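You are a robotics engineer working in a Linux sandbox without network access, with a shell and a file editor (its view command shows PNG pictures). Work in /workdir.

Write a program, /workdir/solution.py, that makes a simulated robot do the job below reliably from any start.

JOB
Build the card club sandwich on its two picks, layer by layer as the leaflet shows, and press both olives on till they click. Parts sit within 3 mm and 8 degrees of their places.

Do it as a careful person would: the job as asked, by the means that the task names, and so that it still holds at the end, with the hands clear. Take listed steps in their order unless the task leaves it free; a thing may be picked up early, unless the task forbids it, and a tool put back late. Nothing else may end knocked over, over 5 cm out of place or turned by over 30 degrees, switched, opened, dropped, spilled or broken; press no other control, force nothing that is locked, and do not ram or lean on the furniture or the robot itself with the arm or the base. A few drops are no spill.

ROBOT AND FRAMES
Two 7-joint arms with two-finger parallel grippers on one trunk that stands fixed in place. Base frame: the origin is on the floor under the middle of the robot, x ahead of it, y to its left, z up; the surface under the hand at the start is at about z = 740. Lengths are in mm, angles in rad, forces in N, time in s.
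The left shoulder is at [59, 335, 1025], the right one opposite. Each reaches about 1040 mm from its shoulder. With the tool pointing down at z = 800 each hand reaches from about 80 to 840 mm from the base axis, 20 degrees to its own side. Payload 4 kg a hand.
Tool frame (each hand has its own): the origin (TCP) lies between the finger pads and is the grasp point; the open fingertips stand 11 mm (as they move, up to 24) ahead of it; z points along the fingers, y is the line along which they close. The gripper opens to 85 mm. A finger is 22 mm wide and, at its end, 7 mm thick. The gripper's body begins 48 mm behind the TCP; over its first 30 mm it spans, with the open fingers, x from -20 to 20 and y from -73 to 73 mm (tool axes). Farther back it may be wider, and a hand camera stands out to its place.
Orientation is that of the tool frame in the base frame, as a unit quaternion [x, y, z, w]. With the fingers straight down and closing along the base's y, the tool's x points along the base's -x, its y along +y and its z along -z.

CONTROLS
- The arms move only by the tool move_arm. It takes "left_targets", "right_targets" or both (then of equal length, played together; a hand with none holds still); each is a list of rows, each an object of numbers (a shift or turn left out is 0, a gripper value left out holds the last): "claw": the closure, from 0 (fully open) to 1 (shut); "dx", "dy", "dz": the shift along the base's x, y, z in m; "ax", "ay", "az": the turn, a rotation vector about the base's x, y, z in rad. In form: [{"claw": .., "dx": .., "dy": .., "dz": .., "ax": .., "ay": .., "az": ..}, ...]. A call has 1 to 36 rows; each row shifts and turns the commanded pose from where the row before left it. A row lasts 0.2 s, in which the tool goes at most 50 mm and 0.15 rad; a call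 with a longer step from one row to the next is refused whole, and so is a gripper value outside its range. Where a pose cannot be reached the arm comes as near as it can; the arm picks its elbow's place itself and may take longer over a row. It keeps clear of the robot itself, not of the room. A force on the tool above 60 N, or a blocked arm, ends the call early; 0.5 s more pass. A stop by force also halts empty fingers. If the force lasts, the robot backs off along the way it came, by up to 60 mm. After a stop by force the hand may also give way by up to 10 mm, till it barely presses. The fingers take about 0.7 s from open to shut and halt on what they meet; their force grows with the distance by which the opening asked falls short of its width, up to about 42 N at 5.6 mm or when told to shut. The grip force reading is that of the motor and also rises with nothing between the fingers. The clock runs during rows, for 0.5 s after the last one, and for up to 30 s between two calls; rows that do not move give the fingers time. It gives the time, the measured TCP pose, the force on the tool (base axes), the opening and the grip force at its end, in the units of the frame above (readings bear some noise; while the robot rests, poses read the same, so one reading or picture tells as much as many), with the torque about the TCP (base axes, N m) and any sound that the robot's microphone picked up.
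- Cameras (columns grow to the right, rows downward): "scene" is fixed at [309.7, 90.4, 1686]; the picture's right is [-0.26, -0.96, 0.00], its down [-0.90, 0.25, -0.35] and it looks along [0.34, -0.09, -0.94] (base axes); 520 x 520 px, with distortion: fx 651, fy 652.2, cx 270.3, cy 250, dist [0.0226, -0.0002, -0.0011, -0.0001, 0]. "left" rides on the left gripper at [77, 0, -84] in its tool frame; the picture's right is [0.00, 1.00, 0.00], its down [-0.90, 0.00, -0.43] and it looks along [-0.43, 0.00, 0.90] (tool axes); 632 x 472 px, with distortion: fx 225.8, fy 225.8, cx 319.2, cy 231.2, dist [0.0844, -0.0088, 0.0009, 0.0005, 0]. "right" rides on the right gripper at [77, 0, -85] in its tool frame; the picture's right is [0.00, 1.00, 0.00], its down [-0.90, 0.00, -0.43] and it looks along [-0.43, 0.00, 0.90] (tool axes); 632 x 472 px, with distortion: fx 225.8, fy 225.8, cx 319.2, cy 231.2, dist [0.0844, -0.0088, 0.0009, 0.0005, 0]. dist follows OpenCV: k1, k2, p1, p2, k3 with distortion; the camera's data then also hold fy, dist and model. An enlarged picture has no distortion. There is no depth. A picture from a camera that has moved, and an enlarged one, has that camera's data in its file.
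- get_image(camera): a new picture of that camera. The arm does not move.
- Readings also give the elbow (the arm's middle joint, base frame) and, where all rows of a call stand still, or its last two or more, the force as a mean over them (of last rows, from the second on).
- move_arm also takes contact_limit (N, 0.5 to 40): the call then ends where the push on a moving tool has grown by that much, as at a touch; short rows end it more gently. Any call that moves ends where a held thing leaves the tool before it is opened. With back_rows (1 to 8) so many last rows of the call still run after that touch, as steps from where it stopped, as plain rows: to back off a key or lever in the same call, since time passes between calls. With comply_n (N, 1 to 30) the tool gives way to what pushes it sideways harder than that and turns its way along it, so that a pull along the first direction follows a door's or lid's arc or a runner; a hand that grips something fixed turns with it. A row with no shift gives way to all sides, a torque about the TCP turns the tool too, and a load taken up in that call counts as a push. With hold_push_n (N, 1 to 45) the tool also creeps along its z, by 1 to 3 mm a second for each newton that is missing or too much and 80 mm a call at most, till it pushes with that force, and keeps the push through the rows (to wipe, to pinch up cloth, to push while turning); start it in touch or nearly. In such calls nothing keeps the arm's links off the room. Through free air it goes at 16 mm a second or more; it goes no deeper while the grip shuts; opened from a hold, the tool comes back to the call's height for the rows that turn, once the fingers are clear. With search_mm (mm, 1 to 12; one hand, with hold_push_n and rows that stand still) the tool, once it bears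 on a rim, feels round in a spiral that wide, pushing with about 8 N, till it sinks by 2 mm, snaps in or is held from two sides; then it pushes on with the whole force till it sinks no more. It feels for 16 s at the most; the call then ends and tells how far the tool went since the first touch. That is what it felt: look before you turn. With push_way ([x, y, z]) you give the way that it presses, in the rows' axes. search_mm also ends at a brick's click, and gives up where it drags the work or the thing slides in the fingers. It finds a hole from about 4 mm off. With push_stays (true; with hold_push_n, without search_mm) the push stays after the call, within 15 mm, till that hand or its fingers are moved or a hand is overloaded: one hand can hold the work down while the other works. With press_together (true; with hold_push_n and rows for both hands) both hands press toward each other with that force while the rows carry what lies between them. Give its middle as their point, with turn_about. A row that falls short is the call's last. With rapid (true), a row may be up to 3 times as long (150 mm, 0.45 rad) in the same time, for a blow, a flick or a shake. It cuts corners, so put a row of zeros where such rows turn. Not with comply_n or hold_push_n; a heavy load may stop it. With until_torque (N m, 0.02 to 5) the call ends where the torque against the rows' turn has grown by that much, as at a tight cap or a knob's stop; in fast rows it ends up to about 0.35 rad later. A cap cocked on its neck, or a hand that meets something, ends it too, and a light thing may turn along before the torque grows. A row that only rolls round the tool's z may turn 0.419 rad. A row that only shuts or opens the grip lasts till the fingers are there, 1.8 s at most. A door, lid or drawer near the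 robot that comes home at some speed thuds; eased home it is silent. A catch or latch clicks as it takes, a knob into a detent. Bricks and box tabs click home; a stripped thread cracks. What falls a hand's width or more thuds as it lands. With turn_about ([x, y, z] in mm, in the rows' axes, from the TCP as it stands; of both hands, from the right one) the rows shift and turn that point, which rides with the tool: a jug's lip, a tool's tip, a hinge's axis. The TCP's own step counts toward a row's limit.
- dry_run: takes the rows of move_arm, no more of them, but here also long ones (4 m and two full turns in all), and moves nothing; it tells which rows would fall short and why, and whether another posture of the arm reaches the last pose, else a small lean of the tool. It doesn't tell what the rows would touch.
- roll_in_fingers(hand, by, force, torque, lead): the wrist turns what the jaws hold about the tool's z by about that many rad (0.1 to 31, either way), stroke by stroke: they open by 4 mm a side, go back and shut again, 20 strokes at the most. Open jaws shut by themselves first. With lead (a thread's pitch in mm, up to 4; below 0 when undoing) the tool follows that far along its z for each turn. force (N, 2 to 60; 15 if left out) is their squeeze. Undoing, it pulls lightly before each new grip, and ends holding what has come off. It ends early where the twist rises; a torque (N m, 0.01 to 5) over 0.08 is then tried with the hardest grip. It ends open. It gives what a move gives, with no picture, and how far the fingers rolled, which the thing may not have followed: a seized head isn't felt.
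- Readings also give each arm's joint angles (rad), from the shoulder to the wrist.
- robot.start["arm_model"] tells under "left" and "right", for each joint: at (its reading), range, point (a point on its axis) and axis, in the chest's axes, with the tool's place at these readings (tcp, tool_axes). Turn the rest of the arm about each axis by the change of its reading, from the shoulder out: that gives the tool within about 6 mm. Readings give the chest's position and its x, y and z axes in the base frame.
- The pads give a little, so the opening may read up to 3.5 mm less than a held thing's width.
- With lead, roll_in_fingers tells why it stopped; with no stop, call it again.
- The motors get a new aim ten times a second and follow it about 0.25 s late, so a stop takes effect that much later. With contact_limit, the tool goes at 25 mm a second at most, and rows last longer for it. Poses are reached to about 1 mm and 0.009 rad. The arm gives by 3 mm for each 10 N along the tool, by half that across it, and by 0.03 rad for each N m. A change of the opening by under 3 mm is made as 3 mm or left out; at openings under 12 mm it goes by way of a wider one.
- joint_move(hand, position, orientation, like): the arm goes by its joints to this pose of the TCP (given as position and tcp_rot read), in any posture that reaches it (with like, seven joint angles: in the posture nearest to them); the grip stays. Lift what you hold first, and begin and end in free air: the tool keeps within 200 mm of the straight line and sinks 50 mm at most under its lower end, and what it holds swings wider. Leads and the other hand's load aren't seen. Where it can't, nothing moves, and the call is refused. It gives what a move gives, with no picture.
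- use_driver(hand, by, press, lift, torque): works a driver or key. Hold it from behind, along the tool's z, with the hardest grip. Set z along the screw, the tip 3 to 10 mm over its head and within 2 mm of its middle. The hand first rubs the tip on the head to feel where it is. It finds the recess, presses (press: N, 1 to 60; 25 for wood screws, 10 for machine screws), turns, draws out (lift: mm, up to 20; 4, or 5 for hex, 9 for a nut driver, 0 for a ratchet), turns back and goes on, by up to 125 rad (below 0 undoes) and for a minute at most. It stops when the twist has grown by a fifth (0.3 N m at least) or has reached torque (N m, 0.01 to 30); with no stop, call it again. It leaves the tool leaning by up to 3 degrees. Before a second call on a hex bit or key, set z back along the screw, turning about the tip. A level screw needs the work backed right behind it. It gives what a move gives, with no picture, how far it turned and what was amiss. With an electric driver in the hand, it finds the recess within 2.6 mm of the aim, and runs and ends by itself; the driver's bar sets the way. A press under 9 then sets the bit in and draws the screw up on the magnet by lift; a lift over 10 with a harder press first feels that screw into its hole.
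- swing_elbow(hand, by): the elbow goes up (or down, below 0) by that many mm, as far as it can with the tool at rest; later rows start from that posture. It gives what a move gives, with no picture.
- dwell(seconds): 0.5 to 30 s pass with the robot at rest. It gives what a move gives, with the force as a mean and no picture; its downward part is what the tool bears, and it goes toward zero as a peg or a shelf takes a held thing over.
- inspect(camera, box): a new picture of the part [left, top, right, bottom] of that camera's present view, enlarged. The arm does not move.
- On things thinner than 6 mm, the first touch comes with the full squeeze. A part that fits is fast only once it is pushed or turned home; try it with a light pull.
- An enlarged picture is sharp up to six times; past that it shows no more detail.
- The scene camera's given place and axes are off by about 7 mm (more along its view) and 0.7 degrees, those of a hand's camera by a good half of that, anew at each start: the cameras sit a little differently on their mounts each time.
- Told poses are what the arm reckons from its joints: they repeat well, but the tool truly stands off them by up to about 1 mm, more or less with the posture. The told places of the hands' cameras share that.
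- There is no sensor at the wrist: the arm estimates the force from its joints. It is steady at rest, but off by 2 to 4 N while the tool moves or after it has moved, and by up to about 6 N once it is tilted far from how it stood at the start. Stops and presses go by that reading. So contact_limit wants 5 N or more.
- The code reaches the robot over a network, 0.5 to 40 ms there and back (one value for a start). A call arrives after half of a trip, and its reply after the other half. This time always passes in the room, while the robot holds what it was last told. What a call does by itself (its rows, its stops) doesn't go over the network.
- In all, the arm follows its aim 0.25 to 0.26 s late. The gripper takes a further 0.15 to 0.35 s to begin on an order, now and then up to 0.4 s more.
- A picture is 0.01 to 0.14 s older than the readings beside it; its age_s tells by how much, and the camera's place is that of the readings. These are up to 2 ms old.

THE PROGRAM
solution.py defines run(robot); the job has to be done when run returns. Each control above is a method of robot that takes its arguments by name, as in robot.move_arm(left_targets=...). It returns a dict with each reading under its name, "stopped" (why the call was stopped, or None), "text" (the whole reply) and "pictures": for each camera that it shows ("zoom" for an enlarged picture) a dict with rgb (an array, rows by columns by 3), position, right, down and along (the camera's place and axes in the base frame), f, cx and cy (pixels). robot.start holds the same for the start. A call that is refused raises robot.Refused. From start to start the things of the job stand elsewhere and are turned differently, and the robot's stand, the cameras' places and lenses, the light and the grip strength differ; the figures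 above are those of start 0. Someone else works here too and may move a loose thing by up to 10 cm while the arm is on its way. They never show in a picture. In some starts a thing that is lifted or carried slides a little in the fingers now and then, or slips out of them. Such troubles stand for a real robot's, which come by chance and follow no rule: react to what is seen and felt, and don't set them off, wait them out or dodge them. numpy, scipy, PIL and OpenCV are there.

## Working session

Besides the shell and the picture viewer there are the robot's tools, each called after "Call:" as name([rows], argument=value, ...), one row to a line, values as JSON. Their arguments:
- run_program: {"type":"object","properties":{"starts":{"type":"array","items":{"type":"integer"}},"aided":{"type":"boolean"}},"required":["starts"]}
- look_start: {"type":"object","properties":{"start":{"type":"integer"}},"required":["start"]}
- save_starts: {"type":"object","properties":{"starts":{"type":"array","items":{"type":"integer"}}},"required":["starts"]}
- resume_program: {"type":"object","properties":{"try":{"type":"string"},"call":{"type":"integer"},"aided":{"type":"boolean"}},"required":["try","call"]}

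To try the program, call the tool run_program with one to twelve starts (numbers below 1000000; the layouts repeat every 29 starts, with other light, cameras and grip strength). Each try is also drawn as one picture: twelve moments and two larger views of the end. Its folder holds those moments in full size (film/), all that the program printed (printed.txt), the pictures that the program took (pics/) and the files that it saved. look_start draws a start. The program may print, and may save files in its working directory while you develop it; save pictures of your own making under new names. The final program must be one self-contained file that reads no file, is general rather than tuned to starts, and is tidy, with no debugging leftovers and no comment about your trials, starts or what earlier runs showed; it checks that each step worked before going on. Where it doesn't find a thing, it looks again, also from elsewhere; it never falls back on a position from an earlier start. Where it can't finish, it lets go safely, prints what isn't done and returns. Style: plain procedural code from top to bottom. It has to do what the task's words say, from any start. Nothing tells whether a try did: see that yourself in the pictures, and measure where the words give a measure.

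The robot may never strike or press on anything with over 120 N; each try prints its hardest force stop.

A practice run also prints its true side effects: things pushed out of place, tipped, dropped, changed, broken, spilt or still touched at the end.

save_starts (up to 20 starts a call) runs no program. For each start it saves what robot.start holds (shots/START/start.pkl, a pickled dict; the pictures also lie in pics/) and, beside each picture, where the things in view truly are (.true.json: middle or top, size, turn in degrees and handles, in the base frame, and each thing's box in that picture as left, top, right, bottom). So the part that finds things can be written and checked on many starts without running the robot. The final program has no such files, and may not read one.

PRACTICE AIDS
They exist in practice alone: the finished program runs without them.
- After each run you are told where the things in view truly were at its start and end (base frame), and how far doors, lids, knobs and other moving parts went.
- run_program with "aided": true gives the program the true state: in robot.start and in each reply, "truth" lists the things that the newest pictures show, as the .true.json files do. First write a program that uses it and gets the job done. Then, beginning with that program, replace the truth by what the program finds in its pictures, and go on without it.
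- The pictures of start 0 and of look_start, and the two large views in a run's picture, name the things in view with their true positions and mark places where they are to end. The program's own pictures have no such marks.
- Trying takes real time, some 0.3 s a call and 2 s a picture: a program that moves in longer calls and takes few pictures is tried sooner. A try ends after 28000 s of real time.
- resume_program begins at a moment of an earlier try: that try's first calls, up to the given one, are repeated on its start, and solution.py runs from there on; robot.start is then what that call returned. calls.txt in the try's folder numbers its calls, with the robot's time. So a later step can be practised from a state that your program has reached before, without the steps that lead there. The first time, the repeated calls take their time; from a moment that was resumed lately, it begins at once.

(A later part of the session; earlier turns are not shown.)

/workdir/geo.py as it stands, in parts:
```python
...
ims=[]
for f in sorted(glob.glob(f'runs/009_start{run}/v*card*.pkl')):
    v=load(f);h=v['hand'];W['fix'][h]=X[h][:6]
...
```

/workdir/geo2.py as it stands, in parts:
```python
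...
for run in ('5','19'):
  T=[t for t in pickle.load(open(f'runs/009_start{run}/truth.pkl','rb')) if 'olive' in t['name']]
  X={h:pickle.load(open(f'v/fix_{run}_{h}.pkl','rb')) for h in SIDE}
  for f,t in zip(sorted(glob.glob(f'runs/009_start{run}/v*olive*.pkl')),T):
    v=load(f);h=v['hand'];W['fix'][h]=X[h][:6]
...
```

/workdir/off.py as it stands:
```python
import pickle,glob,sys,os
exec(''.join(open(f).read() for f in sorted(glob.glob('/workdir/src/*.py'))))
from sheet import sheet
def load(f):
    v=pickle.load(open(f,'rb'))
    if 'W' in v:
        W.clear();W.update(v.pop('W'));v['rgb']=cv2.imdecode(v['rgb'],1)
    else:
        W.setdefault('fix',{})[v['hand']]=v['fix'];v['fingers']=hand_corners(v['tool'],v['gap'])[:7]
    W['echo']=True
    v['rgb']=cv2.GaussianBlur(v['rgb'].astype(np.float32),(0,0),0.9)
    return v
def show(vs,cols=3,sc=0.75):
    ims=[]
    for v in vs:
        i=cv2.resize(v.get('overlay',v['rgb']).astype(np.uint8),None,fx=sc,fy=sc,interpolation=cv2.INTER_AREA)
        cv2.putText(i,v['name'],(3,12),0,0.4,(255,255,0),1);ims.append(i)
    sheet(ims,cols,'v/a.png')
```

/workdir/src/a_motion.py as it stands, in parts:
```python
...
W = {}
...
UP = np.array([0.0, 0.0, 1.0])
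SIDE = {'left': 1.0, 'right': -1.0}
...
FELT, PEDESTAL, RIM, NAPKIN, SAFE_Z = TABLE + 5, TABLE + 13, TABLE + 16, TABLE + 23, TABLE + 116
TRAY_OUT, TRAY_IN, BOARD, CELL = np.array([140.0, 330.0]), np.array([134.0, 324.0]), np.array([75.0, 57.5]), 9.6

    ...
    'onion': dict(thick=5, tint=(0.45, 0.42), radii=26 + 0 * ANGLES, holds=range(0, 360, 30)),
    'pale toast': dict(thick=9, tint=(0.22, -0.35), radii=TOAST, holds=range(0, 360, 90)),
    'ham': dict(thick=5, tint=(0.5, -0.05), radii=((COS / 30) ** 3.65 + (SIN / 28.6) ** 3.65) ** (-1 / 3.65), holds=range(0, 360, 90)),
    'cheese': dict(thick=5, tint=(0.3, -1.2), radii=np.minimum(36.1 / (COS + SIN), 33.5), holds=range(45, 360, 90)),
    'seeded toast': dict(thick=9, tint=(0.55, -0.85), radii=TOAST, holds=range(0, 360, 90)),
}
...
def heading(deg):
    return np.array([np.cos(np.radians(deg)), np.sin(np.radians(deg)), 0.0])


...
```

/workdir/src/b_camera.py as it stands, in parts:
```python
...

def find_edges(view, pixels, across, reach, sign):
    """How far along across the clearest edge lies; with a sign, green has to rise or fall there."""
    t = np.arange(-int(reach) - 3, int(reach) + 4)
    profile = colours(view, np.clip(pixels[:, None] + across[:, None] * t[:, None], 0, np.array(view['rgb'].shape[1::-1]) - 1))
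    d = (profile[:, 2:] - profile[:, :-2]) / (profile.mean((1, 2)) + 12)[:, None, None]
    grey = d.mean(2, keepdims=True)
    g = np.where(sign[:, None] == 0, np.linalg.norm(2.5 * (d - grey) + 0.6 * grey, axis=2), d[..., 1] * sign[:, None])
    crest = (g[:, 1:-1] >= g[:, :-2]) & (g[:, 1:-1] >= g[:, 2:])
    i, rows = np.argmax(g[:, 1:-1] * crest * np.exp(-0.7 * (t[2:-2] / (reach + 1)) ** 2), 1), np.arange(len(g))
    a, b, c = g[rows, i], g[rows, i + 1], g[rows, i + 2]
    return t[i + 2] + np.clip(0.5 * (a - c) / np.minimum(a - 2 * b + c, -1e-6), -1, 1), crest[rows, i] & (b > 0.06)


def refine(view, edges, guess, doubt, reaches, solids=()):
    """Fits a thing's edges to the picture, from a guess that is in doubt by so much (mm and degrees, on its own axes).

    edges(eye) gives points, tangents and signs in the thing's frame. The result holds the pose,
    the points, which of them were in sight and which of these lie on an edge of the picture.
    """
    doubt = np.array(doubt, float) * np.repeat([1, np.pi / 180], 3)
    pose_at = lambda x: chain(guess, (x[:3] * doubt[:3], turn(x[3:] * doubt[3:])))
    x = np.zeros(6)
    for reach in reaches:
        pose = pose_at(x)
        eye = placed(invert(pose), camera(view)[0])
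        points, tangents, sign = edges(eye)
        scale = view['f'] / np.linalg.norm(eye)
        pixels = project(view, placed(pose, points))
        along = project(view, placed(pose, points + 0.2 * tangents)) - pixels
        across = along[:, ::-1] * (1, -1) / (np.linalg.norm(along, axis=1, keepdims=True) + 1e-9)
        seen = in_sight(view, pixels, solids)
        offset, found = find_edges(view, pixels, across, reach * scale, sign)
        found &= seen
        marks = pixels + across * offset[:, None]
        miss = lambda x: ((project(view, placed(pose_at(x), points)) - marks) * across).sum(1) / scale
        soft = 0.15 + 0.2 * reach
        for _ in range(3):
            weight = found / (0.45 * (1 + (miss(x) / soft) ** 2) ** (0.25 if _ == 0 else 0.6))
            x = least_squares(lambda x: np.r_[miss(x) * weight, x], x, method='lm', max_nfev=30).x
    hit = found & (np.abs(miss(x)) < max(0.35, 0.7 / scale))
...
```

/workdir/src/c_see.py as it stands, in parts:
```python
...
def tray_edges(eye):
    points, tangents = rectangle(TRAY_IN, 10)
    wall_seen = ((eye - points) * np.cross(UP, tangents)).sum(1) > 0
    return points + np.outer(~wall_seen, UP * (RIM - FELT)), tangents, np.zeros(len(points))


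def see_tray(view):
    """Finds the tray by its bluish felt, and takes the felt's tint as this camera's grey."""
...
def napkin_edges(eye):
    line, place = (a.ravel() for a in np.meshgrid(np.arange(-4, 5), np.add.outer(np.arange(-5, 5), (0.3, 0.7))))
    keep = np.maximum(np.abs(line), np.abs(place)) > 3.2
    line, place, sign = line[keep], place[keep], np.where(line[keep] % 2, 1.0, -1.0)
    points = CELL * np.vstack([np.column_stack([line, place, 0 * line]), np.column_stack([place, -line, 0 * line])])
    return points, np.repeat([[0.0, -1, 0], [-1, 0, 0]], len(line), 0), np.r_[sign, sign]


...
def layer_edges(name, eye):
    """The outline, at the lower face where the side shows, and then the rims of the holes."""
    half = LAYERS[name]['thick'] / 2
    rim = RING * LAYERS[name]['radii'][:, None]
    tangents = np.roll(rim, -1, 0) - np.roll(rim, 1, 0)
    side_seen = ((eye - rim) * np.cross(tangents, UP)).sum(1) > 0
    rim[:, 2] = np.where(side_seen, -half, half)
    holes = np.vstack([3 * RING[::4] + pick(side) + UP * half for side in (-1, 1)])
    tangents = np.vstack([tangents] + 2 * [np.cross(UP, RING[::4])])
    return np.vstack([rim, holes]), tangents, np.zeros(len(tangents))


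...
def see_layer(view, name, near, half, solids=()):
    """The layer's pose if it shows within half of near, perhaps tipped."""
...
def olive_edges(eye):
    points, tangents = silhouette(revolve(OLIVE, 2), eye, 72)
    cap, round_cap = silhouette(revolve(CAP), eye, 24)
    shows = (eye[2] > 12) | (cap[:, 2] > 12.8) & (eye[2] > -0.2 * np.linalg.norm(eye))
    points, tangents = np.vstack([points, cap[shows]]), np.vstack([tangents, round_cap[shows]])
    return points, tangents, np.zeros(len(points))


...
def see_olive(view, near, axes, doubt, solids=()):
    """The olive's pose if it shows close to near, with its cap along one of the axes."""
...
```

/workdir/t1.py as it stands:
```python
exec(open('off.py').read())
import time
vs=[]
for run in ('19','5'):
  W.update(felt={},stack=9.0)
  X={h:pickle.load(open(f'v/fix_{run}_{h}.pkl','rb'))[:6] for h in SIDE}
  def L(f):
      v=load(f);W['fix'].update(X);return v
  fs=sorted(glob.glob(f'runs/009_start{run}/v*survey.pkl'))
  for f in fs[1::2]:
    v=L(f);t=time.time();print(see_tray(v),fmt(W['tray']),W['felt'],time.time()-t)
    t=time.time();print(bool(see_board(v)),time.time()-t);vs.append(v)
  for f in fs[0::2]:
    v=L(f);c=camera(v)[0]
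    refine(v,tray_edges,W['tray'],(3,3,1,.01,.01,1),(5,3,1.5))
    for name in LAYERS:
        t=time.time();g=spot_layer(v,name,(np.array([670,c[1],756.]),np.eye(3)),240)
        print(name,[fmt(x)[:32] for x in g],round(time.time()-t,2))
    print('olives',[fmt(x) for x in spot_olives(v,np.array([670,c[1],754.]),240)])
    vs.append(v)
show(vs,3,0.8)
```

View /workdir/v/a.png

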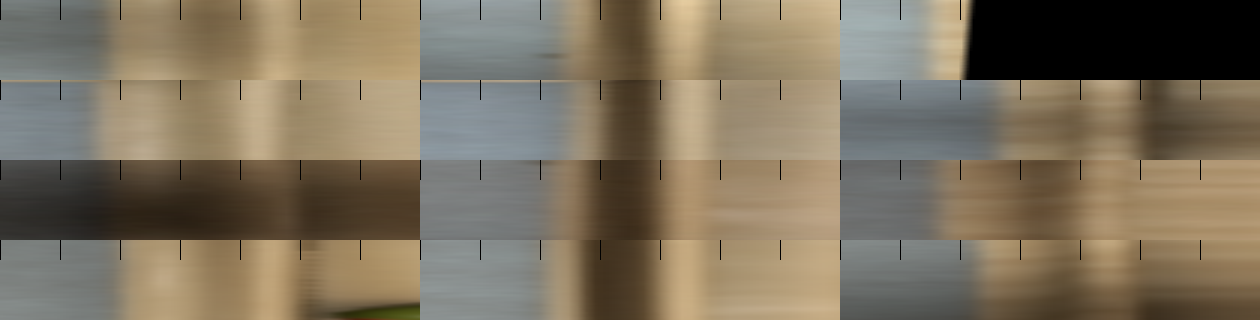

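```bash
cd /workdir && python3 - <<'EOF'
import re
def sub(f,a,b):
    s=open(f).read(); assert a in s,(f,a); open(f,'w').write(s.replace(a,b))
sub('src/a_motion.py',"np.array([134.0, 324.0])","np.array([129.0, 319.0])")
sub('src/b_camera.py','''def find_edges(view, pixels, across, reach, sign):
    """How far along across the clearest edge lies; with a sign, green has to rise or fall there."""''','''def find_edges(view, pixels, across, reach, change):
    """How far along across the clearest edge lies; change, unless None, tells how the colour has to change there."""''')
sub('src/b_camera.py',"g = np.where(sign[:, None] == 0, np.linalg.norm(2.5 * (d - grey) + 0.6 * grey, axis=2), d[..., 1] * sign[:, None])",
"g = np.linalg.norm(2.5 * (d - grey) + 0.6 * grey, axis=2) if change is None else (d * change[:, None]).sum(2)")
sub('src/b_camera.py',"points, tangents, sign = edges(eye)","points, tangents, change = edges(eye)")
sub('src/b_camera.py',"reach * scale, sign)","reach * scale, change)")
sub('src/b_camera.py',"edges(eye) gives points, tangents and signs in the thing's frame. The result holds the pose,\n    the points,","edges(eye) gives points and tangents in the thing's frame, and the change of colour toward each\n    tangent's left. The result holds the pose, the points,")
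sub('src/c_see.py','''    wall_seen = ((eye - points) * np.cross(UP, tangents)).sum(1) > 0
    return points + np.outer(~wall_seen, UP * (RIM - FELT)), tangents, np.zeros(len(points))''','''    return points, tangents, np.tile((-1.5, 0, 1.5), (len(points), 1))''')
sub('src/c_see.py',"np.r_[sign, sign]","np.outer(np.r_[sign, sign], (0, 1, 0))")
sub('src/c_see.py',"tangents, np.zeros(len(tangents))","tangents, None")
sub('src/c_see.py',"return points, tangents, np.zeros(len(points))","return points, tangents, None")
EOF
cat > sub.py <<'EOF'
def sub(f,a,b):
    f='/workdir/src/'+[x for x in __import__('os').listdir('/workdir/src') if x.startswith(f)][0]
    s=open(f).read(); assert s.count(a)>=1,(f,a); open(f,'w').write(s.replace(a,b))
EOF
python3 t1.py | grep -E "see_tray|module"
cat > t3.py <<'EOF'
exec(open('off.py').read())
import time
vs=[]
NM=dict(lettuce='lettuce',tomato='tomato',onion='onion',pale='pale toast',ham='ham',cheese='cheese',seeded='seeded toast')
lying=[heading(a) for a in range(0,360,15)]+[UP]
for run in ('19','5'):
  W.update(felt={},stack=9.0)
  X={h:pickle.load(open(f'v/fix_{run}_{h}.pkl','rb'))[:6] for h in SIDE}
  def L(f):
      v=load(f);W['fix'].update(X);return v
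  for f in sorted(glob.glob(f'runs/009_start{run}/v*survey.pkl'))[1::2]: see_tray(L(f))
  TT=pickle.load(open(f'runs/009_start{run}/truth.pkl','rb'))
  T={t['name'].replace(' ','_'):t for t in TT}
  for f in sorted(glob.glob(f'runs/009_start{run}/v*card*.pkl')):
    v=L(f);t=T[os.path.basename(f)[5:-4]];name=[NM[k] for k in NM if k in f][0]
    t0=time.time();p=see_layer(v,name,(np.array(t['centre'])+[3,-2,4],np.eye(3)),12);print(t['centre'],t['yaw'],round(time.time()-t0,2));vs.append(v)
  for f,t in zip(sorted(glob.glob(f'runs/009_start{run}/v*olive*.pkl')),[t for t in TT if 'olive' in t['name']]):
    v=L(f);t0=time.time();see_olive(v,(np.array(t['centre']),np.eye(3)),lying,(5,5,5,10,10,1));print(t['centre'],t['yaw'],round(time.time()-t0,2));vs.append(v)
show(vs,5,0.5)
EOF
python3 t3.py
```

```text
    fit see_tray [695.8, 62.4, 745.8] yaw -0.0 z [0.0, -0.0, 1.0] moved [0.85, -0.6, 0.79] hit 176 / 176
    fit see_tray [696.3, 60.2, 742.8] yaw -0.1 z [0.0, 0.0, 1.0] moved [1.27, 0.21, -2.2] hit 130 / 130
    fit <module> [695.2, 60.2, 745.7] yaw -0.0 z [-0.0, -0.0, 1.0] moved [-1.1, 0.0, 0.68] hit 98 / 98
    fit <module> [695.4, 59.9, 743.5] yaw -0.1 z [0.0, 0.0, 1.0] moved [-0.83, -0.32, -1.48] hit 82 / 82
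    fit see_tray [645.0, 11.5, 744.9] yaw -0.0 z [0.0, 0.0, 1.0] moved [0.96, -0.52, -0.1] hit 161 / 161
    fit see_tray [645.8, 10.9, 743.8] yaw 0.1 z [0.0, 0.0, 1.0] moved [1.85, -1.06, -1.25] hit 133 / 133
    fit <module> [644.2, 11.1, 745.0] yaw -0.0 z [-0.0, -0.0, 1.0] moved [-1.62, 0.15, 0.02] hit 99 / 99
    fit <module> [644.9, 10.7, 744.8] yaw 0.1 z [0.0, 0.0, 1.0] moved [-0.98, -0.28, -0.2] hit 85 / 85
    fit see_tray [695.8, 62.4, 745.8] yaw -0.0 z [0.0, -0.0, 1.0] moved [0.85, -0.6, 0.79] hit 176 / 176
    fit see_tray [696.3, 60.2, 742.8] yaw -0.1 z [0.0, 0.0, 1.0] moved [1.27, 0.21, -2.2] hit 130 / 130
    fit see_layer [648.4, 211.7, 755.7] yaw 77.9 z [-0.0, 0.0, 1.0] moved [-1.61, 0.65, -4.29] hit 144 / 144
    layer tomato 1.0 1.0 1.0
[650.0, 210.0, 756.0] -102.0 0.04
    fit see_layer [753.3, 311.7, 758.1] yaw 83.9 z [-0.0, 0.0, 1.0] moved [-0.69, 0.7, -2.9] hit 143 / 144
    layer pale toast 0.99 0.99 1.0
[755.0, 310.0, 757.0] -96.0 0.04
    fit see_layer [753.5, 212.0, 755.3] yaw 75.9 z [-0.0, -0.0, 1.0] moved [-0.5, -0.01, -3.69] hit 144 / 144
    layer cheese 1.0 1.0 1.0
[755.0, 210.0, 755.0] -104.0 0.04
    fit see_layer [648.3, 311.2, 757.7] yaw -85.1 z [-0.0, -0.0, 1.0] moved [-0.74, 0.18, -3.31] hit 134 / 144
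    layer seeded toast 0.9 0.9 1.0
[650.0, 310.0, 757.0] -85.0 0.05
    fit see_layer [754.6, -189.4, 755.1] yaw -82.1 z [0.0, 0.0, 1.0] moved [-1.39, -0.44, -3.88] hit 140 / 144
    layer lettuce 0.96 0.96 1.0
[755.0, -190.0, 755.0] -82.0 0.04
    fit see_layer [649.4, -89.6, 754.3] yaw -75.1 z [-0.0, 0.0, 1.0] moved [-1.65, -0.63, -4.7] hit 144 / 144
    layer onion 1.0 1.0 1.0
[650.0, -90.0, 755.0] -75.0 0.04
    fit see_layer [649.4, -189.5, 754.9] yaw -80.0 z [-0.0, 0.0, 1.0] moved [-1.6, -0.52, -4.14] hit 139 / 144
    layer ham 0.95 0.95 1.0
[650.0, -190.0, 755.0] -80.0 0.04
    fit see_olive [797.4, -30.1, 753.1] yaw 35.3 z [0.56, -0.83, -0.04] moved [-0.45, -0.75, -0.98] hit 80 / 84
    olive 1165 0.95
[799.0, -31.0, 754.0] -55.0 0.13
    fit see_olive [717.5, -93.6, 753.7] yaw 15.4 z [-0.26, 0.97, -0.01] moved [-0.16, 0.37, -0.62] hit 79 / 84
    olive 1120 0.94
[718.0, -92.0, 754.0] 105.0 0.13
    fit see_tray [645.0, 11.5, 744.9] yaw -0.0 z [0.0, 0.0, 1.0] moved [0.96, -0.52, -0.1] hit 161 / 161
    fit see_tray [645.8, 10.9, 743.8] yaw 0.1 z [0.0, 0.0, 1.0] moved [1.85, -1.06, -1.25] hit 133 / 133
    fit see_layer [598.4, 160.7, 756.4] yaw 78.0 z [-0.0, 0.0, 1.0] moved [-0.6, 0.66, -3.6] hit 144 / 144
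    layer tomato 1.0 1.0 1.0
[600.0, 160.0, 756.0] -102.0 0.04
    fit see_layer [703.5, 260.6, 758.5] yaw 84.1 z [-0.0, 0.0, 1.0] moved [-0.53, 0.6, -2.49] hit 144 / 144
    layer pale toast 1.0 1.0 1.0
[705.0, 260.0, 757.0] -96.0 0.03
    fit see_layer [703.3, 160.5, 756.1] yaw 76.0 z [-0.01, 0.0, 1.0] moved [-0.68, 0.45, -2.95] hit 142 / 144
    layer cheese 0.98 0.98 1.0
[705.0, 160.0, 755.0] -104.0 0.03
    fit see_layer [598.5, 260.5, 758.1] yaw -84.9 z [-0.0, -0.0, 1.0] moved [-0.49, 0.53, -2.91] hit 141 / 144
    layer seeded toast 0.97 0.97 1.0
[600.0, 260.0, 757.0] -85.0 0.04
    fit see_layer [704.5, -239.0, 756.4] yaw -82.0 z [-0.0, 0.0, 1.0] moved [-0.53, 0.03, -2.65] hit 144 / 144
    layer lettuce 1.0 1.0 1.0
[705.0, -240.0, 755.0] -82.0 0.04
    fit see_layer [598.8, -139.2, 755.4] yaw -75.0 z [-0.0, 0.0, 1.0] moved [-1.17, -0.24, -3.62] hit 144 / 144
    layer onion 1.0 1.0 1.0
[600.0, -140.0, 755.0] -75.0 0.04
    fit see_layer [599.3, -239.1, 756.0] yaw -80.0 z [-0.01, -0.0, 1.0] moved [-0.71, -0.11, -3.04] hit 144 / 144
    layer ham 1.0 1.0 1.0
[600.0, -240.0, 755.0] -80.0 0.04
    fit see_olive [797.8, -37.1, 747.8] yaw 6.3 z [-0.11, 0.99, -0.11] moved [-0.03, -0.29, -1.55] hit 70 / 84
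    olive 1244 0.83
[799.0, -36.0, 749.0] 95.0 0.14
    fit see_olive [803.3, -183.4, 752.0] yaw 43.2 z [-0.71, 0.7, 0.04] moved [1.28, 0.44, 2.91] hit 57 / 72
    olive 1254 0.79
[802.0, -183.0, 749.0] 135.0 0.14
```

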